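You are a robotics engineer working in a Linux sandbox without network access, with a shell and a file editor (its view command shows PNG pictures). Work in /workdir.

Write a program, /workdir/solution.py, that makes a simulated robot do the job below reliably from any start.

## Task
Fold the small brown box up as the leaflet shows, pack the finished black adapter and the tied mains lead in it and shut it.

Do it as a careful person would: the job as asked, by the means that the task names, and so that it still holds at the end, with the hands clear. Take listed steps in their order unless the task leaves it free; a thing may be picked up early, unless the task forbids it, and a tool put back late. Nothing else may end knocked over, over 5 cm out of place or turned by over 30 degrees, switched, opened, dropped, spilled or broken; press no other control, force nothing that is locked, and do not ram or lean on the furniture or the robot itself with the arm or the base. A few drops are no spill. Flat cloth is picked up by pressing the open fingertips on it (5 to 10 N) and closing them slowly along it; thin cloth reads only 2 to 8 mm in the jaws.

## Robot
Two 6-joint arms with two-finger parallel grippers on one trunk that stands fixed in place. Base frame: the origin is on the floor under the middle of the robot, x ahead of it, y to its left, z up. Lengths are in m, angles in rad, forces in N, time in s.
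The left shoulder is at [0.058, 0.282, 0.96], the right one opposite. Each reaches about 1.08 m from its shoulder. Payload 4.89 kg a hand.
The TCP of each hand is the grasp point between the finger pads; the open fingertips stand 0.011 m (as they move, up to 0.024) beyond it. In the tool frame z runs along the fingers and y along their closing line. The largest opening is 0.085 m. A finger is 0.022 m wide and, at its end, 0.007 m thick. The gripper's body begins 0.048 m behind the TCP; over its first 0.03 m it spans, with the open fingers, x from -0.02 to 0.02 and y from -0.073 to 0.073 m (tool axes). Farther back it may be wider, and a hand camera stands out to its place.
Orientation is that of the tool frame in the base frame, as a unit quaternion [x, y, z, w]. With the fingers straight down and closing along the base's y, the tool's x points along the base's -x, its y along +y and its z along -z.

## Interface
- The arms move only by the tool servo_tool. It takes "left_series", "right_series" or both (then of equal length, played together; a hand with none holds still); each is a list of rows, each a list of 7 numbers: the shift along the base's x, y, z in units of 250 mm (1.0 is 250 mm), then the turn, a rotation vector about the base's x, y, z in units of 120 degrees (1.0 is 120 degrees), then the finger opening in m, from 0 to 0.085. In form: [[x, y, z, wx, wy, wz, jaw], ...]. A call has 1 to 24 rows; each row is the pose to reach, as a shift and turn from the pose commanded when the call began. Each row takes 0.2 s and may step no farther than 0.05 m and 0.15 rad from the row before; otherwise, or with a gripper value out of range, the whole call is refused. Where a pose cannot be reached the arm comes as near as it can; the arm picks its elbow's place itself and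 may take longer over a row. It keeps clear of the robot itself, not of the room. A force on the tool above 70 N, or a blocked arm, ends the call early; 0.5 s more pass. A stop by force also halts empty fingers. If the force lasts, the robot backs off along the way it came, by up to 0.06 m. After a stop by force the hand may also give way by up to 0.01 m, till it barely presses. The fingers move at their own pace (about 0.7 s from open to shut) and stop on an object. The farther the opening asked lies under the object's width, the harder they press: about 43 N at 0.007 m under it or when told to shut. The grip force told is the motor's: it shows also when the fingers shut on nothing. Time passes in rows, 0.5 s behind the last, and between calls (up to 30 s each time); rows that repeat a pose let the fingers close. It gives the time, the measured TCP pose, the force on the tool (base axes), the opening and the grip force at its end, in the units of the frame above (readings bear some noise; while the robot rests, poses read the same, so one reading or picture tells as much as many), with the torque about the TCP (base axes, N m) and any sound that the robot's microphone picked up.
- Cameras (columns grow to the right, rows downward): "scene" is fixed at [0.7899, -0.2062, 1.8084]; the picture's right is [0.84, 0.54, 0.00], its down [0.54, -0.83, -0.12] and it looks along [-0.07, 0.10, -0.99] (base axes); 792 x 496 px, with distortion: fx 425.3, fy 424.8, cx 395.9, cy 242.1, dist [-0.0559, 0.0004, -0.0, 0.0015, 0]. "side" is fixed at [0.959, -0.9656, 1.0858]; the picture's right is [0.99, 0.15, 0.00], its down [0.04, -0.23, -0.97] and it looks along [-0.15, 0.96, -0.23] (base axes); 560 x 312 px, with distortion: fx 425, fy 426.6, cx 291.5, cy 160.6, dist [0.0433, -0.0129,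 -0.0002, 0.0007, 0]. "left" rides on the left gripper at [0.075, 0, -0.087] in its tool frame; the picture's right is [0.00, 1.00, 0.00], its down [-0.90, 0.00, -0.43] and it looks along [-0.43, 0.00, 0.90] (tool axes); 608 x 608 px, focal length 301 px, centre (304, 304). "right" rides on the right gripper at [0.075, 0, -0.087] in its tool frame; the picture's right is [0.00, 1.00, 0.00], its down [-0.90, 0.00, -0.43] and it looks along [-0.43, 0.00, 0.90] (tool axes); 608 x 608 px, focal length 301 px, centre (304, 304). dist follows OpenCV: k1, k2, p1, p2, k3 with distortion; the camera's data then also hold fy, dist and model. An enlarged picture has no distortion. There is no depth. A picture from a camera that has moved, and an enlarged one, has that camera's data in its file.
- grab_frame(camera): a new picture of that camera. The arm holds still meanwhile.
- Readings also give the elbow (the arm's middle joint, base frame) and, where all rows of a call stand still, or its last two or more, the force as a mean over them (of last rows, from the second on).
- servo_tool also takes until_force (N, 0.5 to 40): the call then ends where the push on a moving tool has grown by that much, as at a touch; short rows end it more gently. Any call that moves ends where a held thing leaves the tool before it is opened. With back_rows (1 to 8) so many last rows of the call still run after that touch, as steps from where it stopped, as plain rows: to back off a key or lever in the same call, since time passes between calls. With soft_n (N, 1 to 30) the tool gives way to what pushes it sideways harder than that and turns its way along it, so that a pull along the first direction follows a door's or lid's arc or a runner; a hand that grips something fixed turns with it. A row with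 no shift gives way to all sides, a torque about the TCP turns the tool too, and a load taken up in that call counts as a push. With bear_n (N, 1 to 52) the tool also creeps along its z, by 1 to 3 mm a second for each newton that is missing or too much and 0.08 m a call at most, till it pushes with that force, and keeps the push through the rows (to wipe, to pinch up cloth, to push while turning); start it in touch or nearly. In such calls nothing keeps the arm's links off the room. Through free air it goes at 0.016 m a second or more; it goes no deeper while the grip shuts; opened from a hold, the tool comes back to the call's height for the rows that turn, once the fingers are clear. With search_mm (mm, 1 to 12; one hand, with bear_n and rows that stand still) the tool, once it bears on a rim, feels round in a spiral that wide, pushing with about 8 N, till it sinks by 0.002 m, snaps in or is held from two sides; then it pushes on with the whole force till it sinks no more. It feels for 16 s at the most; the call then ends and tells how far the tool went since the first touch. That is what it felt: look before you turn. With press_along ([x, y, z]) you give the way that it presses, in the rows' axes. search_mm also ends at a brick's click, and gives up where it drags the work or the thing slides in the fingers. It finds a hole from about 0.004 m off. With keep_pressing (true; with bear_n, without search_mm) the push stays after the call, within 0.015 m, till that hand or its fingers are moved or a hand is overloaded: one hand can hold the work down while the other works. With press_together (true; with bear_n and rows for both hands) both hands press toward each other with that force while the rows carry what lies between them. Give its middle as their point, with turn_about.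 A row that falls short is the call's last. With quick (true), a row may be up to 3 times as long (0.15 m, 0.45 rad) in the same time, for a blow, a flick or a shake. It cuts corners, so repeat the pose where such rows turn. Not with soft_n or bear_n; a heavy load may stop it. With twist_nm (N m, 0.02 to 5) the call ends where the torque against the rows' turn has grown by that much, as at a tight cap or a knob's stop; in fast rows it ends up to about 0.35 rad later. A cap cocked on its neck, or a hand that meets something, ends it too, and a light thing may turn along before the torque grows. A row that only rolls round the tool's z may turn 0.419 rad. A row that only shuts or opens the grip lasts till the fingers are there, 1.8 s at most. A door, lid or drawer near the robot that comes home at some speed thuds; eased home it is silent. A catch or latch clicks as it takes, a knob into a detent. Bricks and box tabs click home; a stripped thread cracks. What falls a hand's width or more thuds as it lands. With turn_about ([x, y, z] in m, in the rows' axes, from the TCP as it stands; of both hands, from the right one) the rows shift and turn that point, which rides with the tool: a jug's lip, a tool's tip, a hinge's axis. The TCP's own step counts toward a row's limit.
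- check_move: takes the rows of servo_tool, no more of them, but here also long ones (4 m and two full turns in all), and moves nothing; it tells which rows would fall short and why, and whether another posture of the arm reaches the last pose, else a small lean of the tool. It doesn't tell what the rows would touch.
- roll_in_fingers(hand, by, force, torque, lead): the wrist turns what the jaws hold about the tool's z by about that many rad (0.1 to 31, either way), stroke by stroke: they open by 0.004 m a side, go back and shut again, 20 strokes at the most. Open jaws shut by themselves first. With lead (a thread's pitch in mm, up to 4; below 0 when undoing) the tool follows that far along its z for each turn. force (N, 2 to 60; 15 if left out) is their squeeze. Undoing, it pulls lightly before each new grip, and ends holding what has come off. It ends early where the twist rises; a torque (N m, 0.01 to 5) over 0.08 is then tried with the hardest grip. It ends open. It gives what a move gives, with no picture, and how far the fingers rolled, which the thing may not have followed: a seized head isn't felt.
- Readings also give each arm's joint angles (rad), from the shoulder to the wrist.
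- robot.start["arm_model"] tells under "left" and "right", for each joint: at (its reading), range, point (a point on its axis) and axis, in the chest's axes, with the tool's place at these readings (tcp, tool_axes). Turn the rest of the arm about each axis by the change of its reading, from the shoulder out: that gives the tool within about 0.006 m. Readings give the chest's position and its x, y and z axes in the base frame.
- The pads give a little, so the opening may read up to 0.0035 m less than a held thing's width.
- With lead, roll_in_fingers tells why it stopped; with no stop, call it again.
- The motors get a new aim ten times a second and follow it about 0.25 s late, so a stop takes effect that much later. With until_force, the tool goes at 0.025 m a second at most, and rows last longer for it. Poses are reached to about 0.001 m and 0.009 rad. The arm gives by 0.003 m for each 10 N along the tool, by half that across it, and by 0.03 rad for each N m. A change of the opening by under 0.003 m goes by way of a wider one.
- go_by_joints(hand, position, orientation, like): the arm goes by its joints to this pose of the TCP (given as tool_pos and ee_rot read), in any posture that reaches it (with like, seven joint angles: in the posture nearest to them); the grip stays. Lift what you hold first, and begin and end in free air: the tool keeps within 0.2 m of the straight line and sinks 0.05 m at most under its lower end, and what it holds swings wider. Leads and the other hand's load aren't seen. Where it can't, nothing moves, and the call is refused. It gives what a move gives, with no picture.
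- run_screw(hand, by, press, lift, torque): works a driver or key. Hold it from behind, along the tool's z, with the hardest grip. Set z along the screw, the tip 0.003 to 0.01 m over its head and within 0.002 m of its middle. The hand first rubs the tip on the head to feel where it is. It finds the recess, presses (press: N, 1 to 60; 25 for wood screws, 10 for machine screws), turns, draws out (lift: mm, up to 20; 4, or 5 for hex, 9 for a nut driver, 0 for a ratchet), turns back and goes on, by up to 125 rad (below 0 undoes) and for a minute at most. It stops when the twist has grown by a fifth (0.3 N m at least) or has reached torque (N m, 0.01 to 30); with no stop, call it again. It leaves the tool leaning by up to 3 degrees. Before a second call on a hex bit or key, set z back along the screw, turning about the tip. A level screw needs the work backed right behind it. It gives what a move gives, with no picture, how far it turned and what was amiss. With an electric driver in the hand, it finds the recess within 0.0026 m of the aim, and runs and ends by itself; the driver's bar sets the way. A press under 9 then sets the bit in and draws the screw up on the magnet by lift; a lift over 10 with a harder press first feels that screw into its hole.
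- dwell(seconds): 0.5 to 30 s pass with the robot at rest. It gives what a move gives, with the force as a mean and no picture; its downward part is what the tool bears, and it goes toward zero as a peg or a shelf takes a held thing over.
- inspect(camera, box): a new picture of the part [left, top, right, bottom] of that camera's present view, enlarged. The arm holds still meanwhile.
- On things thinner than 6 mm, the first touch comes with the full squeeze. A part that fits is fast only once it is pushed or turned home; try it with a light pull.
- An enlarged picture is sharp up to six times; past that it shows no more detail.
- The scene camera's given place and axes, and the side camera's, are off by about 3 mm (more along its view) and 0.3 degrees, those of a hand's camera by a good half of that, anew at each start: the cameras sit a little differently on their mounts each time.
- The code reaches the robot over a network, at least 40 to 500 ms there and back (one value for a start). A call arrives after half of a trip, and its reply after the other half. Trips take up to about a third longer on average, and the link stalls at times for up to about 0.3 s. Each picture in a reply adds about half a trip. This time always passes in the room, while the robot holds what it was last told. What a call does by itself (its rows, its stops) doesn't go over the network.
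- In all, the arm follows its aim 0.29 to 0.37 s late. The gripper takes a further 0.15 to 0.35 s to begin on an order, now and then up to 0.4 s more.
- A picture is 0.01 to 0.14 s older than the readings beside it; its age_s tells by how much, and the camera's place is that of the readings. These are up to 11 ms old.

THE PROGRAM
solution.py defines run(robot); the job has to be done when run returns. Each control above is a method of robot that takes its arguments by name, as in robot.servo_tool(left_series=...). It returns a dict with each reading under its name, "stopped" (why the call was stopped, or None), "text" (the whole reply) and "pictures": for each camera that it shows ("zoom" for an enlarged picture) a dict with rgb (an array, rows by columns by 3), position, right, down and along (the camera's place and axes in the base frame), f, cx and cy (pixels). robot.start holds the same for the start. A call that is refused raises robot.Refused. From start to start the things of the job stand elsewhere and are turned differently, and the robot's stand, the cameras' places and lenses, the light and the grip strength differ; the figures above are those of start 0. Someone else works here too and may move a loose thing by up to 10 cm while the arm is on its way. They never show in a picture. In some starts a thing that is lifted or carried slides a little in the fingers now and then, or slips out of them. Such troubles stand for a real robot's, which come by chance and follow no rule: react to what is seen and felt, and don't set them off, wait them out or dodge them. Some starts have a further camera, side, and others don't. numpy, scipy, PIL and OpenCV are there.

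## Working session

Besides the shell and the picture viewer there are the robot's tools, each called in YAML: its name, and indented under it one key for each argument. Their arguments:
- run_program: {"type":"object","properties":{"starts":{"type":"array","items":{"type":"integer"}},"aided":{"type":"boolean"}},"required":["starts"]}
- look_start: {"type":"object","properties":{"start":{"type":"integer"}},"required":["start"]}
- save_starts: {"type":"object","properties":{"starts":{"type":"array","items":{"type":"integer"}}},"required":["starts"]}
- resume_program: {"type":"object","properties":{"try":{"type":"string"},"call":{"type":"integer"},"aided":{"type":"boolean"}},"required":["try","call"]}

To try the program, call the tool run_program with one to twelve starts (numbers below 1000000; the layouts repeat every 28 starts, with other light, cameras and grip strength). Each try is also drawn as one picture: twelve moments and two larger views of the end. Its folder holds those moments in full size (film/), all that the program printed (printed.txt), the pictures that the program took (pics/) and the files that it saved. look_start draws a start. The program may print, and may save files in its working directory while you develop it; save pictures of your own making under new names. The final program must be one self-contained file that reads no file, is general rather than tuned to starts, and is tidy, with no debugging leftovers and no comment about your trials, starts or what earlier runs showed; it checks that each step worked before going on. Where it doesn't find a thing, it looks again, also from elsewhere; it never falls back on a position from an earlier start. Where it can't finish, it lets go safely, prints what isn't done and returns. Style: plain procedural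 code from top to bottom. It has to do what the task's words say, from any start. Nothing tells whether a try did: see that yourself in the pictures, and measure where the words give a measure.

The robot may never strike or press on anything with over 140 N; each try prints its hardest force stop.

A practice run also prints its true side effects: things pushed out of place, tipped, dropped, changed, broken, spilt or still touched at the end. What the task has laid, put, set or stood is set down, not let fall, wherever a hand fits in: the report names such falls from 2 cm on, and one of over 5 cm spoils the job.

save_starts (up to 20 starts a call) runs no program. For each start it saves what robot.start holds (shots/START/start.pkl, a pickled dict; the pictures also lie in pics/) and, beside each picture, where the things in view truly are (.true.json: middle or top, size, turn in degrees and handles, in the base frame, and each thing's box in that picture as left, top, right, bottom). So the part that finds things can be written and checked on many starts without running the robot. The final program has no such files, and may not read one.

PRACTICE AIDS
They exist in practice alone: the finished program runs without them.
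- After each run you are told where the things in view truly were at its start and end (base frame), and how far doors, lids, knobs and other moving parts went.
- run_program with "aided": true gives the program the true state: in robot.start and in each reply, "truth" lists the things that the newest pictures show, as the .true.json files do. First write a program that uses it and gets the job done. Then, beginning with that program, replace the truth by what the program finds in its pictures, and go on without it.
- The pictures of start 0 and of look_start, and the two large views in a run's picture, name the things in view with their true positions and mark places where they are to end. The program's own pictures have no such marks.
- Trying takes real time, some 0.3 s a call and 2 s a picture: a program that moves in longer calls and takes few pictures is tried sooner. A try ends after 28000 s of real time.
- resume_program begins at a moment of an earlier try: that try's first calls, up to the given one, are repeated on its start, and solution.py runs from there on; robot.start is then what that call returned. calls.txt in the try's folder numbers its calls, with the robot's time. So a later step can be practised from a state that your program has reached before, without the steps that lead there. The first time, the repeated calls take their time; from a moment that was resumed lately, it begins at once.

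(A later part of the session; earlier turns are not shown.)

```bash
cd /workdir && wc -l parts/* && cat parts/10_geometry.py parts/20_arm.py parts/30_motion.py
```

```text
  169 parts/10_geometry.py
  113 parts/20_arm.py
  203 parts/30_motion.py
  330 parts/40_vision.py
  186 parts/50_survey.py
  301 parts/60_folding.py
  180 parts/70_carrying.py
  260 parts/80_planning.py
   13 parts/90_run.py
 1755 total
"""Fold the mailer box, pack the adapter and the mains lead in it, and shut it.

Lengths are in mm and angles in degrees, except where the robot is called.
Frames are 4 x 4 matrices; a hand's pose is a pair (frame of the TCP, jaw opening).
Box frame:   origin under the middle of the box's floor, y toward the lid, z up.
Bench frame: origin on the bench's front edge, x toward the leaflet, y to the left, z up.
"""
import re
from contextlib import suppress
from functools import partial
from itertools import product
from operator import itemgetter
from types import SimpleNamespace

import cv2
import numpy as np
from scipy import ndimage
from scipy.optimize import least_squares
from scipy.spatial.distance import cdist
from scipy.spatial.transform import Rotation

HANDS = ("left", "right")
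OTHER = {"left": "right", "right": "left"}
LEFTWARD = {"left": 1, "right": -1}

job = SimpleNamespace()  # all that is known about the robot and the work; run() fills it


class Setback(Exception):
    """A move, a look or a step went wrong."""


class ShortOfAim(Setback):
    """An arm could not take a pose."""


# ---------------------------------------------------------------- frames

def shift(x=0.0, y=0.0, z=0.0):
    frame = np.eye(4)
    frame[:3, 3] = x, y, z
    return frame


def turn(axis, angle):
    i, j = {"x": (1, 2), "y": (2, 0), "z": (0, 1)}[axis]
    frame = np.eye(4)
    frame[i, i], frame[j, i] = polar(1.0, angle)
    frame[j, j], frame[i, j] = frame[i, i], -frame[j, i]
    return frame


def turn_by_vector(vector):
    frame = np.eye(4)
    frame[:3, :3] = Rotation.from_rotvec(vector, degrees=True).as_matrix()
    return frame


def turn_between(first, second):
    """Rotation vector that takes the axes of the first frame to those of the second."""
    return Rotation.from_matrix(second[:3, :3] @ first[:3, :3].T).as_rotvec(degrees=True)


def polar(radius, angle):
    return radius * np.cos(np.radians(angle)), radius * np.sin(np.radians(angle))


def heading(vector):
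    return np.degrees(np.arctan2(vector[1], vector[0]))


def wrap(angle, period=360.0):
    return (angle + period / 2) % period - period / 2


def placed(x, y, yaw, z=0.0):
    return shift(x, y, z) @ turn("z", yaw)


def carry(frame, points):
    return np.asarray(points, float) @ frame[:3, :3].T + frame[:3, 3]


def within(outer, frame):
    """x, y and yaw of a frame as seen from another."""
    relative = np.linalg.inv(outer) @ frame
    return relative[0, 3], relative[1, 3], heading(relative[:, 0])


def lifted(points, z):
    points = np.asarray(points, float)
    return np.concatenate([points, np.full(points.shape[:-1] + (1,), z)], axis=-1)


def rectangle(x0, x1, y0, y1):
    return np.array([(x0, y0), (x1, y0), (x1, y1), (x0, y1)], float)


# ---------------------------------------------------------------- the box's cutting pattern

CARD = 1.5
BLANK_MIDDLE = 52.0


def cutting_pattern():
    """For each panel: the panel it hangs on, its hinge frame (x points outward), its outline."""
    panels = {
        "floor": (None, np.eye(4), rectangle(-86, 86, -62.2, 62.2)),
        "front wall": ("floor", placed(0, -62.2, -90), rectangle(-86, 86, -117.9, -62.2)),
        "wall top": ("front wall", placed(0, -117.9, -90), rectangle(-85, 85, -122.8, -117.9)),
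        "inner wall": ("wall top", placed(0, -122.8, -90),
                       np.array([(-81, -178.6), (81, -178.6), (84, -122.8), (-84, -122.8)])),
        "back wall": ("floor", placed(0, 62.2, 90), rectangle(-86, 86, 62.2, 118.2)),
        "lid": ("back wall", placed(0, 118.2, 90), rectangle(-83, 83, 118.2, 235.4)),
        "flap": ("lid", placed(0, 235.4, 90),
                 np.array([(-78.5, 235.4), (78.5, 235.4), (66.5, 284.5), (-66.5, 284.5)])),
    }
    ear = np.array([(88, 60), (141, 60), (141, 100), (131, 120), (88, 120)])
    wing = np.array([(83, 123.5), (92, 125), (102, 131.5), (113, 144), (131.5, 175),
                     (131.5, 212), (83, 230.5)])
    for side, x in (("left", -1), ("right", 1)):
        outward = 90 - 90 * x
        panels[f"{side} side"] = ("floor", placed(86 * x, 0, outward),
                                  rectangle(86 * x, 142 * x, -60, 60))
        panels[f"{side} wing"] = ("lid", placed(82.5 * x, 194, outward), wing * (x, 1))
        for end, y in (("front", -1), ("back", 1)):
            panels[f"{side} {end} ear"] = (f"{side} side", placed(86 * x, 60 * y, 90 * y),
                                           ear * (x, y))
    return panels


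PANELS = cutting_pattern()


def panel_frames(angles):
    """The frames that take each panel from the flat blank to its folded place."""
    frames = {None: np.eye(4)}
    for name, (parent, hinge, _) in PANELS.items():
        axis = hinge @ shift(z=CARD / 2)
        frames[name] = frames[parent] @ axis @ turn("y", -angles.get(name, 0)) @ np.linalg.inv(axis)
    return frames


def panel_outlines(box, angles):
    frames = panel_frames(angles)
    return [carry(box @ frames[name], lifted(PANELS[name][2], CARD / 2)) for name in PANELS]


def rim_points(spacing):
    """Points along the panels' edges in the flat blank: their panels' numbers, places and directions."""
    found = []
    for number, (_, _, outline) in enumerate(PANELS.values()):
        for start, end in zip(outline, np.roll(outline, -1, axis=0)):
            length = np.linalg.norm(end - start)
            found += [(number, start + (end - start) * distance / length, (end - start) / length)
                      for distance in np.arange(3, length - 2, spacing)]
    numbers, places, directions = map(np.array, zip(*found))
    return numbers, lifted(places, CARD / 2), lifted(directions, 0)


FINE_RIM, COARSE_RIM = rim_points(4), rim_points(25)


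def folded(box, angles, numbers, points):
    """Where points of the flat blank, on the panels with these numbers, are in the folded box."""
    frames = (box @ np.array(list(panel_frames(angles).values())[1:]))[numbers]
    return np.einsum("nij,nj->ni", frames[:, :3, :3], points) + frames[:, :3, 3]


# ---------------------------------------------------------------- hands and arms

UPPER_ARM, FOREARM, WRIST_ASIDE, WRIST_AHEAD, WRIST_TO_TCP = 425.0, 392.0, 134.0, 100.0, 242.0
HALF_FINGER = 11.0
ARM_MARGINS = np.outer([32] * 18 + [-4] * 36, (0, 0, 0, 1))  # the robot keeps wide of its upper arms
BACK_MARGINS = np.outer([10] * 40 + [-10] * 8 + [-10, -10, 7] * 2, (0, 0, 0, 1))  # joints, hand, fingers
LEAFLET_LEAN, LEAFLET_WIDTH, LEAFLET_HEIGHT, WALL_DISTANCE = 20.0, 425.0, 290.0, 520.0


def tip_length(jaw):
    """How far the fingertips stand beyond the TCP; they swing forward as the jaws close."""
    return 11 + 0.93 * (np.sqrt(57.15 ** 2 - (jaw / 2 - 4.9) ** 2) - 43)


def hand_pose(frame, point, camera, lean=0.0, toward=0.0, jaw=0.0, corner=(0.0, 0.0)):
    """The pose that puts the fingertips, or a corner of them (tool x, y), on a point of a frame.

    The hand points down with its camera at the heading `camera`, and its wrist leans over by
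    `lean` to the heading `toward`."""
    tilt = turn("z", toward) @ turn("y", lean) @ turn("z", camera - toward) @ turn("x", 180)
    return frame @ shift(*point) @ tilt @ shift(-corner[0], -corner[1], -tip_length(jaw)), jaw


def tip_of(pose):
    return carry(pose[0], (0, 0, tip_length(pose[1])))


def raised(pose, height):
    return shift(z=height) @ pose[0], pose[1]


def with_jaw(pose, jaw):
    return pose[0], jaw


def beads(start, end, radius, count):
    """A limb as a row of spheres (x, y, z, radius)."""
    return lifted(start + np.outer(np.arange(count) / (count - 1), end - start), radius)


def gap_between(first, second):
    return (cdist(first[:, :3], second[:, :3]) - first[:, 3:] - second[:, 3]).min()


def arm_shape(hand, pose):
    """The arm at a pose as spheres, and how much room its own build leaves it there."""
    across, closing, along, tcp = pose[0][:3].T
    shoulder, side, up = job.shoulder[hand], -LEFTWARD[hand], np.array([0, 0, 1.0])
    wrist = tcp - WRIST_TO_TCP * along
    distance = max(np.hypot(*(wrist - shoulder)[:2]), WRIST_ASIDE)
    pan = heading(wrist - shoulder) - side * np.degrees(np.arcsin(WRIST_ASIDE / distance))
    ahead, inward = lifted([polar(1, pan), polar(side, pan + 90)], 0)
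    pivot = (along @ ahead) * up - along[2] * ahead
    pivot /= np.linalg.norm(pivot)
    forearm_end = wrist - WRIST_AHEAD * pivot - WRIST_ASIDE * inward
    span = np.array([ahead, up]) @ (forearm_end - shoulder)
    length = np.linalg.norm(span)
    cosine = (UPPER_ARM ** 2 + length ** 2 - FOREARM ** 2) / (2 * UPPER_ARM * length)
    out, high = polar(UPPER_ARM, heading(span) + np.degrees(np.arccos(np.clip(cosine, -1, 1))))
    elbow = shoulder + out * ahead + high * up
    near = np.vstack([beads(shoulder - 160 * up, shoulder + 20 * up, 65, 4),
                      beads(shoulder + 40 * inward, shoulder + 158 * inward, 60, 4),
                      beads(shoulder + 138 * inward, elbow + 138 * inward, 50, 10)])
    middle = np.vstack([beads(elbow + 27 * inward, elbow + 147 * inward, 58, 4),
                        beads(elbow + 7 * inward, forearm_end + 7 * inward, 42, 10)])
    knuckle, finger = (40 + pose[1] / 8) * closing, pose[1] / 2 * closing
    far = np.vstack([beads(forearm_end - 13 * inward, forearm_end + 134 * inward, 42, 5),
                     beads(wrist - 70 * pivot, wrist + 10 * pivot, 42, 3),
                     beads(wrist - 20 * along, wrist + 155 * along, 42, 6),
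                     beads(tcp - 110 * along + 45 * across, tcp - 92 * along + 78 * across, 22, 2),
                     beads(tcp - 65 * along + knuckle, tcp + finger, 20, 3),
                     beads(tcp - 65 * along - knuckle, tcp - finger, 20, 3)])
    roll = np.degrees(np.arccos(np.clip(-across @ pivot, -1, 1)))
    mount = lifted([shoulder - 310 * up], 150)
    room = min(UPPER_ARM + FOREARM - 8 - length, length - 156, 3 * (172 - roll),
               gap_between(np.vstack([near, mount]), far[:14]) - 38, gap_between(near, far[14:]) - 26)
    return np.vstack([near, middle, far]), room


def room_at_back(spheres):
    """How far an arm stays from the leaflet and from the wall behind it."""
    x, y, z = carry(np.linalg.inv(job.leaflet), spheres[:, :3]).T
    cosine, sine = polar(1, LEAFLET_LEAN)
    off = [np.maximum(z * sine - x * cosine, 0), np.maximum(abs(y) - LEAFLET_WIDTH / 2, 0),
           np.maximum(z - LEAFLET_HEIGHT, 0)]
    to_wall = WALL_DISTANCE - carry(np.linalg.inv(job.bench), spheres[:, :3])[:, 0]
    return (np.minimum(np.linalg.norm(off, axis=0), to_wall) - spheres[:, 3]).min()


def room_for(hand, poses, other_pose=None):
    """The least room that an arm has over some poses; below zero it can't take them."""
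    rooms = []
    other = arm_shape(OTHER[hand], other_pose)[0] + ARM_MARGINS if other_pose else None
    for pose in poses:
        spheres, room = arm_shape(hand, pose)
        rooms += [room, room_at_back(spheres + BACK_MARGINS)]
        if other_pose:
            rooms.append(gap_between(spheres + ARM_MARGINS, other))
    return min(rooms)


def first_with_room(choices, room_of, wanted):
    """The first of some choices that has the room wanted, else the roomiest; and its room."""
    best = (None, -np.inf)
    for choice in choices:
        room = room_of(choice)
        if room >= wanted:
            return choice, room
        if room > best[1]:
            best = choice, room
    return best


# ---------------------------------------------------------------- moving

ROW_STEP, ROW_TURN, ROWS_A_CALL = 42.0, 8.3, 24


def measured_pose(hand):
    frame = shift(*np.multiply(job.reading[f"{hand}_tool_pos"], 1000))
    frame[:3, :3] = Rotation.from_quat(job.reading[f"{hand}_ee_rot"]).as_matrix()
    return frame, float(np.clip(job.reading[f"{hand}_gripper_width"] * 1000, 0, 85))


def force_on(hand):
    return np.array(job.reading[f"{hand}_contact_force"])


def between(first, second, share):
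    frame = turn_by_vector(share * turn_between(first, second)) @ first
    frame[:3, 3] = first[:3, 3] + share * (second[:3, 3] - first[:3, 3])
    return frame


def cut_into_rows(paths, step):
    """Rows {hand: pose} that take the hands through their paths, pose by pose together."""
    rows, last = [], {hand: job.aim[hand] for hand in paths}
    for index in range(max(map(len, paths.values()))):
        goal = {hand: path[min(index, len(path) - 1)] for hand, path in paths.items()}
        count = 1 + int(max(max(np.linalg.norm((goal[hand][0] - last[hand][0])[:3, 3]) / step,
                                np.linalg.norm(turn_between(last[hand][0], goal[hand][0])) / ROW_TURN)
                            for hand in paths))
        rows += [{hand: (between(last[hand][0], goal[hand][0], (part + 1) / count), goal[hand][1])
                  for hand in paths} for part in range(count)]
        last = goal
    return rows


def servo_row(origin, pose):
    return [*((pose[0] - origin[0])[:3, 3] / 250).tolist(),
            *(turn_between(origin[0], pose[0]) / 120).tolist(), float(pose[1]) / 1000]


def servo_series(rows):
    return {f"{hand}_series": [servo_row(job.aim[hand], row[hand]) for row in rows] for hand in rows[0]}


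def follow(paths, step=ROW_STEP, rest=0, **options):
    """Take one or both hands through lists of poses; tells whether an awaited touch ended the move.

    Card that leaves the jaws is no reason to stop; a thing that is being carried is."""
    rows = cut_into_rows(paths, step)
    rows += rows[-1:] * rest
    while rows:
        batch = rows[:ROWS_A_CALL]
        job.reading = job.robot.servo_tool(**servo_series(batch), **options)
        job.clicked |= "click" in job.reading["text"]
        stopped = job.reading["stopped"]
        fell_short = re.search(r"out of reach.*", job.reading["text"])
        number = re.search(r"row (\d+)", stopped or (fell_short[0] if fell_short else ""))
        done = min(int(number[1]), len(batch)) if number else len(batch)
        job.aim.update(batch[done - 1])
        astray = max(map(miss_of, paths)) > 20
        if stopped or fell_short or astray:
            for hand in paths:
                take_aim(hand)
        if stopped and "as much as was asked" in stopped:
            return True
        if stopped and (job.load or "left the tool" not in stopped):
            raise Setback(stopped)
        if astray and not stopped:
            raise ShortOfAim("an arm fell short of its aim")
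        rows = rows[max(done - 1, 1) if stopped else done:]
        rows[:1] = cut_into_rows({hand: [row[hand] for row in rows[:1]] for hand in paths}, ROW_STEP)
    return False


def move(hand, *poses, **options):
    return follow({hand: poses}, **options)


def wait(seconds):
    job.reading = job.robot.dwell(seconds=seconds)


def miss_of(hand):
    """How far a hand is from where it was sent; a degree counts as a millimetre."""
    frame, aim = measured_pose(hand)[0], job.aim[hand][0]
    return np.linalg.norm([(frame - aim)[:3, 3], turn_between(frame, aim)])


def take_aim(hand, trust=1.0):
    """Reckon the next moves from where the hand is, more than from where it was sent."""
    job.aim[hand] = between(job.aim[hand][0], measured_pose(hand)[0], trust), job.aim[hand][1]


def lower_until_touch(hand, pose, force, beyond):
    """Lower a hand to a pose and so far beyond it; gives how far above the pose it came to rest."""
    move(hand, raised(pose, -beyond), until_force=force, step=4)
    return measured_pose(hand)[0][2, 3] - pose[0][2, 3]


def set_jaw(hand, jaw):
    move(hand, with_jaw(job.aim[hand], jaw), rest=3)


def lean_and_roll(hand, pose):
    """A pose's lean as a rotation vector, and its camera's heading on the wrist's own range."""
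    along = pose[0][:3, 2]
    lean = np.array([*polar(np.degrees(np.arccos(np.clip(-along[2], -1, 1))), heading(-along) + 90), 0])
    camera = heading((turn_by_vector(-lean) @ pose[0])[:, 0])
    wrist = carry(pose[0], (0, 0, -WRIST_TO_TCP))
    homeward = 180 + heading(wrist - job.shoulder[hand])
    homeward += LEFTWARD[hand] * heading((np.hypot(*(wrist - job.shoulder[hand])[:2]), WRIST_ASIDE))
    return np.r_[lean, homeward + wrap(camera - homeward)]


def box_shape(box):
    return lifted(folded(box, job.angles, *COARSE_RIM[:2]), 0)


def thing_shape(name, frame):
    thing = THINGS[name]
    ends = [(end - np.sign(end) * thing.width / 3, 0, thing.height - thing.width / 2) for end in thing.ends]
    return beads(*carry(frame, ends), thing.width / 2 + 3, 6)


def over(spheres, pose):
    """A pose, raised as far as a hand and its load need to pass over what lies near it."""
    tip = tip_of(pose)
    near = spheres[np.linalg.norm(spheres[:, :2] - tip[:2], axis=1) < 115 + spheres[:, 3]]
    top = (near[:, 2] + near[:, 3]).max(initial=job.bench[2, 3])
    return raised(pose, max(top + (48 if job.load else 30) - tip[2], 0))


def routes(goals, bow, work):
    """For each hand the poses on a bowed line to its goal, all of them over the work."""
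    ends = {hand: [np.r_[tip_of(pose), lean_and_roll(hand, pose)] for pose in (job.aim[hand], goal)]
            for hand, goal in goals.items()}
    count = 1 + int(max(max((np.linalg.norm((end - start)[:3]) + 2 * np.linalg.norm(bow)) / (ROW_STEP - 3),
                            np.linalg.norm((end - start)[3:]) / (ROW_TURN - 0.5))
                        for start, end in ends.values()))
    paths = {hand: [over(work, job.aim[hand])] for hand in goals}
    for share, (hand, (start, end)) in product(np.arange(1, count + 1) / count, ends.items()):
        state = start + share * (end - start)
        aside = np.sin(np.pi * share) * job.bench[:3, :3] @ np.multiply(bow, (1, LEFTWARD[hand], 1))
        frame = shift(*state[:3] + aside) @ turn_by_vector(state[3:6])
        paths[hand].append(over(work, hand_pose(frame, (0, 0, 0), state[6], jaw=goals[hand][1])))
    return paths


def room_on_the_way(paths):
    """The least room that the arms have along some paths; a thing that is carried must stay over the bench."""
    rooms = []
    for poses in zip(*paths.values()):
        both = {**job.aim, **dict(zip(paths, poses))}
        for hand, pose in zip(paths, poses):
            rooms.append(room_for(hand, [pose], both[OTHER[hand]]))
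            if job.load:
                rooms += [room_at_back(beads(*carry(pose[0], [(-50, 0, 15), (50, 0, 15)]), 25, 2)),
                          within(job.bench, pose[0])[0] - 25]
    return min(rooms)


def travel(goals):
    """Take the hands round each other and the leaflet to their goals, or to above low ones."""
    work = np.vstack([box_shape(job.box)]
                     + [thing_shape(name, frame) for name, frame in job.things.items() if name != job.load])
    bows = [(0, 0, 0), (0, 0, 80)] + [(*polar(size, angle), 0) for size in (70, 150) for angle in range(0, 360, 45)]
    choices = [routes(goals, bow, work) for bow in bows]
    if job.load:
        choices.sort(key=lambda paths: max(tip_of(pose)[2] for path in paths.values() for pose in path) // 25)
    at_ends = room_on_the_way({hand: [path[0], path[-1]] for hand, path in choices[0].items()})
    follow(first_with_room(choices, room_on_the_way, min(15, at_ends - 5))[0], rest=1)
    for hand in goals:
        take_aim(hand, 0.4 if miss_of(hand) < 3 else 1)


def draw_back(hand):
    """Take a hand up and away from the work, in the first direction that its arm allows."""
    frame, jaw = job.aim[hand]
    upward = [(0, 0, 70)] + [(*polar(40, angle), 70) for angle in range(0, 360, 45)]
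    retreats = [(frame @ shift(z=-70), jaw)] + [(shift(*offset) @ frame, jaw) for offset in upward]
    for retreat in sorted(retreats, key=lambda pose: -min(room_for(hand, [pose], job.aim[OTHER[hand]]), 8)):
        check = job.robot.check_move(**servo_series(cut_into_rows({hand: [retreat]}, 15)))
        if "fall short" not in check["text"]:
            move(hand, retreat, step=15)
            return


def let_go():
    """Set down what is still held, open the fingers, and draw both hands back from the work."""
    for hand in HANDS:
        if job.load and job.aim[hand][1] == 0 and measured_pose(hand)[1] > 10:
            lower_until_touch(hand, raised(job.aim[hand], job.bench[2, 3] - tip_of(job.aim[hand])[2]), 4, 0)
    job.load = None
    for hand in HANDS:
        if tip_of(job.aim[hand])[2] < job.bench[2, 3] + 220:
            width = measured_pose(hand)[1]
            if width > 0.8:
                with suppress(Setback):
                    set_jaw(hand, min(width + 12, 85))
            with suppress(Setback):
                draw_back(hand)
```

```bash
cd /workdir && cat parts/40_vision.py parts/50_survey.py
```

```text
# ---------------------------------------------------------------- pictures

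USUAL_BENCH_HEIGHT = 740.0  # only where the search begins; the height is then measured
BENCH_LENGTH = 916.0
ROWS_ABOVE_FINGERS = 325
BETWEEN_OPEN_FINGERS = np.s_[ROWS_ABOVE_FINGERS:440, 210:398]
CAMERA_MOUNT = shift(75, 0, -87) @ turn("y", -25.5) @ turn("z", 90)
BALL = np.array([(*polar(np.cos(rise), angle), np.sin(rise))
                 for rise in (-1.2, -0.6, 0, 0.6, 1.2) for angle in range(0, 360, 30)])


def make_view(camera, picture):
    """A picture with its camera's frame, its brown parts, and the parts that no arm hides."""
    frame = np.eye(4)
    frame[:3] = np.array([picture["right"], picture["down"], picture["along"],
                          np.multiply(picture["position"], 1000)]).T
    if camera in HANDS:
        frame = measured_pose(camera)[0] @ CAMERA_MOUNT
    rgb = picture["rgb"].astype(np.float32)
    red, green, blue = np.moveaxis(cv2.GaussianBlur(rgb, (0, 0), 0.7), 2, 0)
    view = SimpleNamespace(
        camera=camera, frame=frame, rgb=rgb, warmth=red - blue, tint=(red - blue) / (red + blue + 20),
        focal=np.array([picture["f"], picture.get("fy", picture["f"])]),
        centre=np.array([picture["cx"], picture["cy"]]) - 0.5,
        distortion=picture.get("dist", np.zeros(5)), free=np.ones(rgb.shape[:2], np.uint8))
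    view.brown = ((view.tint > 0.085) & (red > green)).astype(np.uint8)
    for hand in HANDS:
        if hand == camera:
            view.free[ROWS_ABOVE_FINGERS:] = 0
            view.free[BETWEEN_OPEN_FINGERS] = measured_pose(hand)[1] > 80
            continue
        for sphere in arm_shape(hand, measured_pose(hand))[0]:
            shell = sphere[:3] + (sphere[3] + 6) * BALL
            if carry(np.linalg.inv(frame), shell)[:, 2].min() > 20:
                paint(view.free, outline_of(view, shell), 0)
    return view


def look(camera):
    return make_view(camera, job.robot.grab_frame(camera=camera)["pictures"][camera])


def project(view, points):
    local = carry(np.linalg.inv(view.frame @ job.mount_error[view.camera]), points)
    x, y = np.moveaxis(local[..., :2] / np.maximum(local[..., 2:], 1), -1, 0)
    k1, k2, p1, p2, _ = view.distortion
    square = np.minimum(x * x + y * y, 2)
    gain = 1 + k1 * square + k2 * square ** 2
    bent = np.stack([x * gain + 2 * p1 * x * y + p2 * (square + 2 * x * x),
                     y * gain + 2 * p2 * x * y + p1 * (square + 2 * y * y)], axis=-1)
    return bent * view.focal + view.centre


def paint(image, polygon, value):
    cv2.fillPoly(image, [np.round(polygon.clip(-9999, 9999) * 16).astype(np.int32)], value, shift=4)


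def sample(image, pixels):
    return cv2.remap(image.astype(np.float32), pixels.astype(np.float32), None, cv2.INTER_LINEAR)


def outline_of(view, corners):
    return cv2.convexHull(project(view, corners).astype(np.float32))[:, 0]


def covered_by(view, corners, places):
    """Which places a view shows within the outline of a body with these corners."""
    mask = np.zeros(view.free.shape, np.uint8)
    paint(mask, outline_of(view, corners), 1)
    return sample(mask, project(view, places)) > 0


def grid(x0, x1, y0, y1, cell):
    """Points of a frame's plane; rows run along y, columns along x."""
    return lifted(np.dstack(np.meshgrid(np.arange(x0, x1, cell), np.arange(y0, y1, cell))), 0)


def cell_of(points):
    return points[0, 1, 0] - points[0, 0, 0]


def from_above(views, images, points):
    """The mean of what the views show at some points, and whether any of them shows each."""
    total = weight = 0
    for view, image in zip(views, images):
        pixels = project(view, points)
        shown = sample(view.free, pixels) > 0.99
        total, weight = total + sample(image, pixels) * shown, weight + shown
    return (total / np.maximum(weight, 1)).astype(np.float32), weight > 0


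def best_match(image, points, patches, yaws):
    """Where the edges of some (polygon, shade) patches fit a top view best: the score, the frame."""
    cell, fine = cell_of(points), 6
    half = int(max(np.linalg.norm(polygon, axis=1).max() for polygon, _ in patches) / cell) + 4
    slopes = np.array(np.gradient(cv2.GaussianBlur(image, (0, 0), 1)))
    slopes /= np.hypot(ndimage.maximum_filter(np.hypot(*slopes), 3), 0.08)
    best = (-1.0, None)
    for yaw in yaws:
        pattern = np.zeros((2 * half * fine + 1,) * 2, np.float32)
        for polygon, shade in patches:
            paint(pattern, (polygon @ turn("z", -yaw)[:2, :2] / cell + half) * fine, shade)
        edges = np.array(np.gradient(cv2.GaussianBlur(pattern, (0, 0), 0.6 * fine)[::fine, ::fine]))
        score = sum(cv2.filter2D(slope, -1, edge, borderType=cv2.BORDER_CONSTANT)
                    for slope, edge in zip(slopes, edges)) / np.hypot(*edges).sum()
        if score.max() > best[0]:
            best = score.max(), shift(*points.reshape(-1, 3)[score.argmax()]) @ turn("z", yaw)
    return best


# ---------------------------------------------------------------- finding the box

def search_blank(views):
    """The rough frame of the flat blank, wherever it lies around the robot."""
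    plane, points = shift(z=USUAL_BENCH_HEIGHT), grid(-200, 1500, -1300, 1300, 6)
    brown, shown = from_above(views, [view.brown for view in views], carry(plane, points))
    brown[~shown] = 0.3
    footprint = [(outline * 0.985, 1) for _, _, outline in PANELS.values()]
    return plane @ best_match(brown, points, footprint, range(0, 360, 4))[1]


def silhouette(view, box, angles):
    mask = np.zeros(view.free.shape, np.uint8)
    for outline in panel_outlines(box, angles):
        paint(mask, project(view, outline), 1)
    return mask


def match_edges(view, box, angles, reach):
    """Pair points on the box's expected outline with the card's edges in a picture."""
    numbers, points, directions = FINE_RIM

    def shown(flat_points):
        return project(view, folded(box, angles, numbers, flat_points))

    pixels = shown(points)
    normals = (shown(points + directions) - pixels)[:, ::-1] * (1, -1)
    normals /= np.linalg.norm(normals, axis=1, keepdims=True) + 1e-9
    probes = pixels[:, None] + normals[:, None] * np.array([-5, -2.5, 2.5, 5])[:, None]
    outward = sample(silhouette(view, box, angles), probes) @ (0.5, 0.5, -0.5, -0.5)
    sought = (abs(outward) > 0.95) & (sample(view.free, probes).min(axis=1) > 0.99)
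    normals *= np.sign(outward)[:, None]
    outer_face = np.sign(((shown(points + (0, 0, 1)) - pixels) * normals).sum(axis=1))
    points = points + np.outer(outer_face, (0, 0, CARD / 2))
    pixels = shown(points)
    steps = np.arange(-reach - 2, reach + 2.01, 0.25)
    rays = pixels[:, None] + normals[:, None] * steps[:, None]
    fall = -ndimage.gaussian_filter1d(sample(view.warmth, rays), 3, order=1, mode="nearest") * 4
    fall *= sample(view.brown, rays + 3 * normals[:, None]) < 0.5
    offsets = steps[fall.argmax(axis=1)]
    found = sought & (fall.max(axis=1) > 4) & (abs(offsets) <= reach)
    return SimpleNamespace(view=view, sought=sought.sum(), numbers=numbers[found], points=points[found],
                           normals=normals[found], pixels=(pixels + normals * offsets[:, None])[found])


def fit_box(views, box, angles, free_height=False, calibrate=False):
    """Refine the box's frame and its folds' angles on its outline, with the cameras' mounts if asked.

    Gives the share of the outline that agrees, the frame and the angles."""
    cameras = sorted({view.camera for view in views}) if calibrate else []

    def changed(values):
        place, bends, errors = np.split(values, (4, 4 + len(angles)))
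        for camera, error in zip(cameras, errors.reshape(-1, 6)):
            error = error * (1 if camera in HANDS else 2)
            job.mount_error[camera] = shift(*error[:3] * 1.7) @ turn_by_vector(error[3:] * 0.17)
        return (box @ placed(*place[:3], place[3] * free_height),
                {name: angle + 2 * bend for (name, angle), bend in zip(angles.items(), bends)})

    def misses(values):
        state = changed(values)
        return np.concatenate([((project(match.view, folded(*state, match.numbers, match.points))
                                 - match.pixels) * match.normals).sum(axis=1) for match in matches])

    def costs(values):
        miss = misses(values)
        return np.r_[miss / (1 + (4 * miss / reach) ** 2) ** 0.4, values[:4] / 100, values[4:]]

    values = np.zeros(4 + len(angles) + 6 * len(cameras))
    for reach in (10, 5, 2.5):
        matches = [match_edges(view, *changed(values), reach) for view in views]
        values = least_squares(costs, values, max_nfev=15, xtol=1e-3).x
    return (abs(misses(values)) < 1.5).sum() / max(sum(match.sought for match in matches), 60), *changed(values)


def misfit(views, box, angles):
    """In how many pixels the box's silhouette and the brown of the views differ."""
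    return sum(np.count_nonzero((silhouette(view, box, angles) ^ view.brown) & view.free) for view in views)


def estimate_fold(views, box, angles, panel):
    """The angle of one fold that fits the views best; in doubt, the one expected."""
    expected = angles.get(panel, 0)
    return min([expected, *range(-60 if panel.endswith("ear") else 0, 121, 6)],
               key=lambda angle: misfit(views, box, {**angles, panel: angle}) + 4 * abs(angle - expected))


def search_moved_box(views, box, angles):
    """The rough frame of a box that has been moved, by ever finer trials around the best one so far."""
    for size in (100, 50, 50, 25, 25, 12, 12, 6, 3):
        box = min((box @ placed(*np.multiply(trial, (size, size, size / 3))) for trial in product((0, -1, 1), repeat=3)),
                  key=lambda frame: misfit(views, frame, angles))
    return box


# ---------------------------------------------------------------- finding the bench and the leaflet

def strongest_line(points, weights, headings, lowest, highest):
    """The line that gathers the most weight: its length, its normal's heading, its distance."""
    lines = []
    for angle in headings:
        sums, edges = np.histogram(points @ polar(1, angle), np.arange(lowest, highest, 2.0), weights=weights)
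        sums = ndimage.gaussian_filter1d(sums, 1.2)
        lines.append((sums.max(), angle, edges[sums.argmax()] + 1))
    return max(lines)


def find_bench(views):
    """Find the bench by its thin brown rim, and the foot of the leaflet on it."""
    middle = shift(*carry(job.box, (0, BLANK_MIDDLE, 0)))
    plane = grid(-750, 750, -750, 750, 2.5)
    light, shown = from_above(views, [view.rgb.min(axis=2) for view in views], carry(middle, plane))
    tint, _ = from_above(views, [view.tint for view in views], carry(middle, plane))
    blank = np.zeros(shown.shape, np.uint8)
    for outline in panel_outlines(np.linalg.inv(middle) @ job.box, {}):
        paint(blank, (outline[:, :2] + 750) / 2.5, 1)
    usable = ndimage.binary_erosion(shown & (blank == 0), iterations=3)

    rim = np.minimum(cv2.morphologyEx(tint, cv2.MORPH_TOPHAT, np.ones((7, 7))) * 10, 1) * usable
    spots, weights = plane[rim > 0.3][:, :2], rim[rim > 0.3]
    length, yaw, front = strongest_line(spots, weights, np.arange(-75, 75, 0.25), -270, -20)
    job.bench = middle @ turn("z", yaw) @ shift(front)
    inside = abs(spots @ polar(1, yaw) - front - 250) < 230
    ends = [strongest_line(spots[inside], weights[inside], [yaw + 90], *span)
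            for span in ((-720, -260), (260, 720))]
    clearer_end = max(ends)[2]
    job.bench = job.bench @ shift(y=clearer_end - np.sign(clearer_end) * BENCH_LENGTH / 2)

    rise = np.dstack(np.gradient(cv2.GaussianBlur(light, (0, 0), 1))[::-1]) @ polar(1, yaw) * usable
    spots = carry(np.linalg.inv(job.bench) @ middle, plane[rise > 10])[:, :2]
    width, yaw, depth = strongest_line(spots, rise[rise > 10] / 20, np.arange(-15, 15, 0.5), 300, 440)
    along = spots[abs(spots @ polar(1, yaw) - depth) < 3] @ polar(1, yaw + 90)
    centres = np.arange(-250, 250, 5)
    counts = (abs(along - centres[:, None]) < LEAFLET_WIDTH / 2).sum(axis=1)
    job.leaflet = job.bench @ turn("z", yaw) @ shift(depth, centres[counts >= counts.max() - 2].mean())
    return min(length / 2, max(ends)[0], width) > 25


# ---------------------------------------------------------------- finding the adapter and the lead

# A thing's frame has its origin under the place where it is gripped, and x along its length.
# Its lane is the span of y in the box in which its middle is to end.
# Its marks are the light and dark patches that it shows from above, at the height marks_at.
THINGS = {
    "adapter": SimpleNamespace(
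        ends=(-71, 52), width=58, height=47, lane=(-25, -8),
        open_jaw=83, grip_height=14, felt_widths=(30, 65), marks_at=38.5,
        marks=[(rectangle(-52, 52, -28, 28), -0.12), (rectangle(-41, 33, -26, -7), -0.25),
               (np.array([(-8, -27), (2.5, -27), (-0.9, 28), (-4.7, 28)]), 0.25),
               (rectangle(4.5, 43, -2, 26), 0.8)]),
    "lead": SimpleNamespace(
        ends=(-68, 54), width=28, height=30, lane=(18, 50),
        open_jaw=47, grip_height=7, felt_widths=(19, 37), marks_at=20,
        marks=[(rectangle(-52, -18, -14, 14), -0.8), (rectangle(-18, 41, -11, 11), -0.8),
               (rectangle(41, 54, -7, 7), -0.8), (rectangle(2, 6, -11, 11), 3.0),
               (rectangle(-67, -52, -11, -8), 0.8), (rectangle(-67, -52, 8, 11), 0.8)]),
}
FAINT, DOUBTFUL, LIKELY, CERTAIN = 0.28, 0.33, 0.39, 0.5  # scores of sightings
CARD_SHADE = 0.2  # all that is brown counts as this light, so that the box's shadows make no marks


def top_view(name, view, points):
    """How light, and how brown, a view is at those of some points in the bench frame where a thing may be."""
    places = carry(job.bench, points)
    light, shown = from_above([view], [cv2.GaussianBlur(view.rgb.mean(axis=2), (0, 0), 0.6)], places)
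    depth, aside, _ = np.moveaxis(carry(np.linalg.inv(job.leaflet), places), 2, 0)
    shown &= (points[..., 0] > 0) & ((depth < -12) | (abs(aside) > LEAFLET_WIDTH / 2 + 15))
    if name == "lead" and "adapter" in job.things:
        corners = carry(job.things["adapter"], list(product((-62, 56), (-32, 32), (0, 50))))
        shown &= ~covered_by(view, corners, places)
    usual = np.median(light[shown]) if shown.any() else 0
    shade = np.log((light + 5) / (usual + 5)).clip(-1.2, 1.2) * shown
    brown = from_above([view], [view.brown], places)[0] * shown
    return shade + brown * (CARD_SHADE - shade), brown


def tumbled_adapters(view, points):
    """The frames that the adapter may have, going by its brown band, which shows however it lies."""
    def cord_behind(frame):
        light = sample(view.rgb.mean(axis=2), project(view, carry(frame, grid(-90, -50, -30, 30, 1) + (0, 0, 30))))
        return cv2.morphologyEx(np.log(light + 5), cv2.MORPH_BLACKHAT, np.ones((9, 9)))[:, :28].mean()

    top = (0, 0, 52)
    brown = top_view("adapter", view, points + top)[1] > 0.3
    thin = brown & ~ndimage.binary_opening(brown, np.ones((round(12 / cell_of(points)),) * 2))
    within_rim = carry(job.bench, lifted(rectangle(12, 450, 15 - BENCH_LENGTH / 2, BENCH_LENGTH / 2 - 15), 0))
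    streaks, _ = ndimage.label(thin & covered_by(view, within_rim, carry(job.bench, points + top)), np.ones((3, 3)))
    for number in np.flatnonzero(np.bincount(streaks.ravel())[1:] > 12) + 1:
        spots = points[streaks == number][:, :2]
        middle = spots.mean(axis=0)
        _, yaw, offset = strongest_line(spots - middle, np.ones(len(spots)), range(0, 180, 3), -30, 30)
        straight = spots[abs((spots - middle) @ polar(1, yaw) - offset) < 4]
        if len(straight) and 26 < np.ptp(straight @ polar(1, yaw + 90)) < 85:
            frame = job.bench @ placed(*straight.mean(axis=0), yaw, points[0, 0, 2])
            body, shown = from_above([view], [view.brown], carry(frame, grid(-42, 43, -8, 9, 2) + top))
            if shown.all() and body.mean() < 0.15:
                yield max(frame, frame @ turn("z", 180), key=cord_behind)


def is_tied_bundle(shade, points, frame):
    """Whether a top view shows a dark bar with a white tie at a frame, as the lead does however it lies."""
    def patch(*bounds):
        return sample(shade, (carry(frame, grid(*bounds, 1)) - points[0, 0])[..., :2] / cell_of(points))

    beside = min(np.median(patch(-45, 45, 19, 27)), np.median(patch(-45, 45, -26, -18)))
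    return beside - np.median(patch(-48, 42, -9, 10)) > 0.35 and patch(-6, 15, -10, 11).max() > 0.4


def search_thing(name, view, points, yaws):
    """How well a thing is seen over some points of the bench, and its frame."""
    shade, _ = top_view(name, view, points + (0, 0, THINGS[name].marks_at))
    score, frame = best_match(shade, points, THINGS[name].marks, yaws)
    if name == "adapter" and score < LIKELY:
        for tumbled in tumbled_adapters(view, points):
            return LIKELY, tumbled
    if name == "lead" and FAINT < score < LIKELY and is_tied_bundle(shade, points, frame):
        score = LIKELY
    return score, job.bench @ frame


# ---------------------------------------------------------------- looking the bench over

# Places to look from: depth on the bench, distance from its middle, roll away from the robot.
LOOKOUTS = [(225, 220, 0), (290, 330, 0), (160, 130, 0), (160, 350, 0), (290, 130, 0)]
CALIBRATION_LOOKOUTS = [(200, 150, 100), (225, 150, -45), LOOKOUTS[0]]
LOOKOUT_HEIGHT = 330.0


def lookout_pose(hand, depth, aside, roll, height=LOOKOUT_HEIGHT):
    """A hand's pose at a lookout, or as near to it as the arm has room for."""
    side = LEFTWARD[hand]
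    offsets = sorted(product((0, -30, 30, -60, 60, -90), (0, -40, 40, -80, -120, -170, -220)), key=np.linalg.norm)
    poses = (hand_pose(job.bench, (depth + deeper, side * max(aside + wider, 110), height), 180 - side * roll, jaw=85)
             for deeper, wider in offsets)
    return first_with_room(poses, lambda pose: room_for(hand, [pose]), 20)[0]


def look_from(*lookout):
    for _ in range(2):
        try:
            travel({hand: lookout_pose(hand, *lookout) for hand in HANDS})
            break
        except ShortOfAim:
            let_go()
    return [look(hand) for hand in HANDS]


def resting_pose(hand, other_poses):
    """A pose for an idle hand that leaves the other arm room."""
    poses = (lookout_pose(hand, depth, aside, 0) for aside in (220, 330, 450) for depth in (225, 130, 310))
    return first_with_room(poses, lambda pose: room_for(OTHER[hand], other_poses, pose),
                           min(30, room_for(OTHER[hand], other_poses)))[0]


def note_box_at(box):
    """Note a new place of the box, and with it of the things that are packed."""
    for name in job.packed:
        job.things[name] = box @ np.linalg.inv(job.box) @ job.things[name]
    job.box = box


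def locate_box(views, panels=()):
    """Measure the box's place and its folds, the panels named being in doubt; tells whether it was seen."""
    agreement, box, _ = fit_box(views, job.box, job.angles)
    if agreement < 0.7:
        found = search_moved_box(views, job.box, job.angles)
        box = max((agreement, box), fit_box(views, found, job.angles), key=itemgetter(0))[1]
    angles = dict(job.angles)
    for panel in panels:
        angles[panel] = estimate_fold(views, box, angles, panel)
    agreement, box, angles = fit_box(views, box, angles)
    if agreement > 0.65:
        note_box_at(box)
        job.angles = angles
    return agreement > 0.65


def is_over_floor(frame):
    x, y, _ = within(job.box, frame)
    return abs(x) < 86 and abs(y) < 62


def lid_is_raised():
    return job.angles.get("back wall", 0) > 12


def is_on_box(frame):
    """Whether a thing lies in the box, or on its back wall or its lid."""
    x, y, z = carry(np.linalg.inv(job.box), frame[:3, 3])
    return z > 10 or (abs(x) < 86 and -62 < y < (118 if lid_is_raised() else 235))


def sight_thing(name, views, near=None, span=100, cell=2.5, twist=180, height=0):
    """The best sighting (score, frame) of a thing: within a span and a twist of a frame, or anywhere."""
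    points, yaw = grid(-40, 500, -520, 520, cell), 0
    if near is not None:
        x, y, yaw = within(job.bench, near)
        points = grid(x - span, x + span, y - span, y + span, cell)
    yaws = yaw + np.arange(-twist, twist, 2 * cell)
    return max((search_thing(name, view, points + (0, 0, height), yaws) for view in views), key=itemgetter(0))


def grip_pose(name, frame, camera):
    return hand_pose(frame, (0, 0, THINGS[name].grip_height), camera, jaw=THINGS[name].width)


def hands_by_nearness(frame):
    return HANDS if within(job.bench, frame)[1] > 0 else HANDS[::-1]


def look_closely(name, hand, frame):
    """Look for a thing under a hand that hovers over it; tells whether it is there.

    Over the lid it may lie higher than the bench."""
    view, (x, y, _) = look(hand), within(job.box, frame)
    heights = (0, 25, 50) if abs(x) < 100 and 62 < y < 240 else (0,)
    sightings = {height: sight_thing(name, [view], frame, 160, 1.5, 60 if is_over_floor(frame) else 180, height)
                 for height in heights}
    score, frame = sightings[max(heights, key=lambda height: sightings[height][0] - 0.05 * bool(height))]
    if score >= LIKELY:
        job.things[name] = frame
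    return score >= LIKELY


def hover_pose(grip):
    return with_jaw(raised(grip, 100), 85)


def hover_and_look(name, frame):
    """Bring a hand over the place where a thing should be, and look; tells whether it is there."""
    hovers = [(hand, hover_pose(grip_pose(name, frame, camera)))
              for hand in hands_by_nearness(frame) for camera in (0, 180, 90, 270)]
    (hand, hover), room = first_with_room(hovers, lambda choice: room_for(choice[0], choice[1:]), 15)
    if room < 0:
        return False
    with suppress(ShortOfAim):
        travel({hand: hover, OTHER[hand]: resting_pose(OTHER[hand], [hover])})
    return look_closely(name, hand, frame)


def locate_thing(name, views):
    """Find a loose thing where it last was, else anywhere; a doubtful sighting gets a close look."""
    last = job.things.pop(name, None)
    if last is not None:
        score, frame = sight_thing(name, views, last)
        if score > DOUBTFUL and np.linalg.norm((frame - last)[:2, 3]) < 22:
            job.things[name] = last
            return True
    score, frame = sight_thing(name, views)
    if score > CERTAIN:
        job.things[name] = frame
    elif score > DOUBTFUL:
        hover_and_look(name, frame)
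    return name in job.things


def survey(panels=(), things=THINGS):
    """Find the box and the loose things, from one lookout after another."""
    box_seen, missing = False, [name for name in things if name not in job.packed]
    for number, lookout in enumerate(LOOKOUTS):
        views = look_from(*lookout)
        box_seen = box_seen or locate_box(views, panels)
        if number and missing:
            views.append(look("scene"))
        missing = [name for name in missing if not locate_thing(name, views)]
        if box_seen and not missing:
            return
    if not box_seen:
        raise Setback("the box was not found")


def find_workplace():
    """Find the blank, the bench and the leaflet; where the arms hide them, move the arms and look again."""
    for inward, sideways in ((0, 0), (100, 120), (0, -200)):
        if inward or sideways:
            follow({hand: [(shift(-inward, LEFTWARD[hand] * sideways, 60) @ job.aim[hand][0], 85)] for hand in HANDS})
        views = [look(camera) for camera in ("scene", *HANDS)]
        agreement, job.box, _ = fit_box(views, search_blank(views), {}, free_height=True, calibrate=True)
        if agreement > 0.7 and find_bench(views[:1]):
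            return
    raise Setback("the blank and the bench were not found")


def feel_bench_height():
    """Touch the middle of the blank, and correct the heights that the pictures gave."""
    poses = [(hand, hand_pose(job.box, (0, BLANK_MIDDLE, CARD), job.near)) for hand in HANDS]
    hand, pose = max(poses, key=lambda choice: room_for(choice[0], choice[1:]))
    travel({hand: pose, OTHER[hand]: resting_pose(OTHER[hand], [pose])})
    error = lower_until_touch(hand, pose, 4, 15)
    if abs(error) > 12:
        raise Setback("the blank was not felt where it was seen")
    job.box, job.bench, job.leaflet = (shift(z=error) @ frame for frame in (job.box, job.bench, job.leaflet))


def calibrate_hand_cameras():
    """Find how the cameras sit on the hands, from views of the flat blank at several rolls."""
    for _ in range(3):
        views = [view for lookout in CALIBRATION_LOOKOUTS for view in look_from(*lookout)]
        locate_box(views[-2:])
        agreement, box, _ = fit_box(views, job.box, {}, calibrate=True)
        if agreement > 0.8:
            job.box = box
            return
    raise Setback("the views of the blank don't agree")
```

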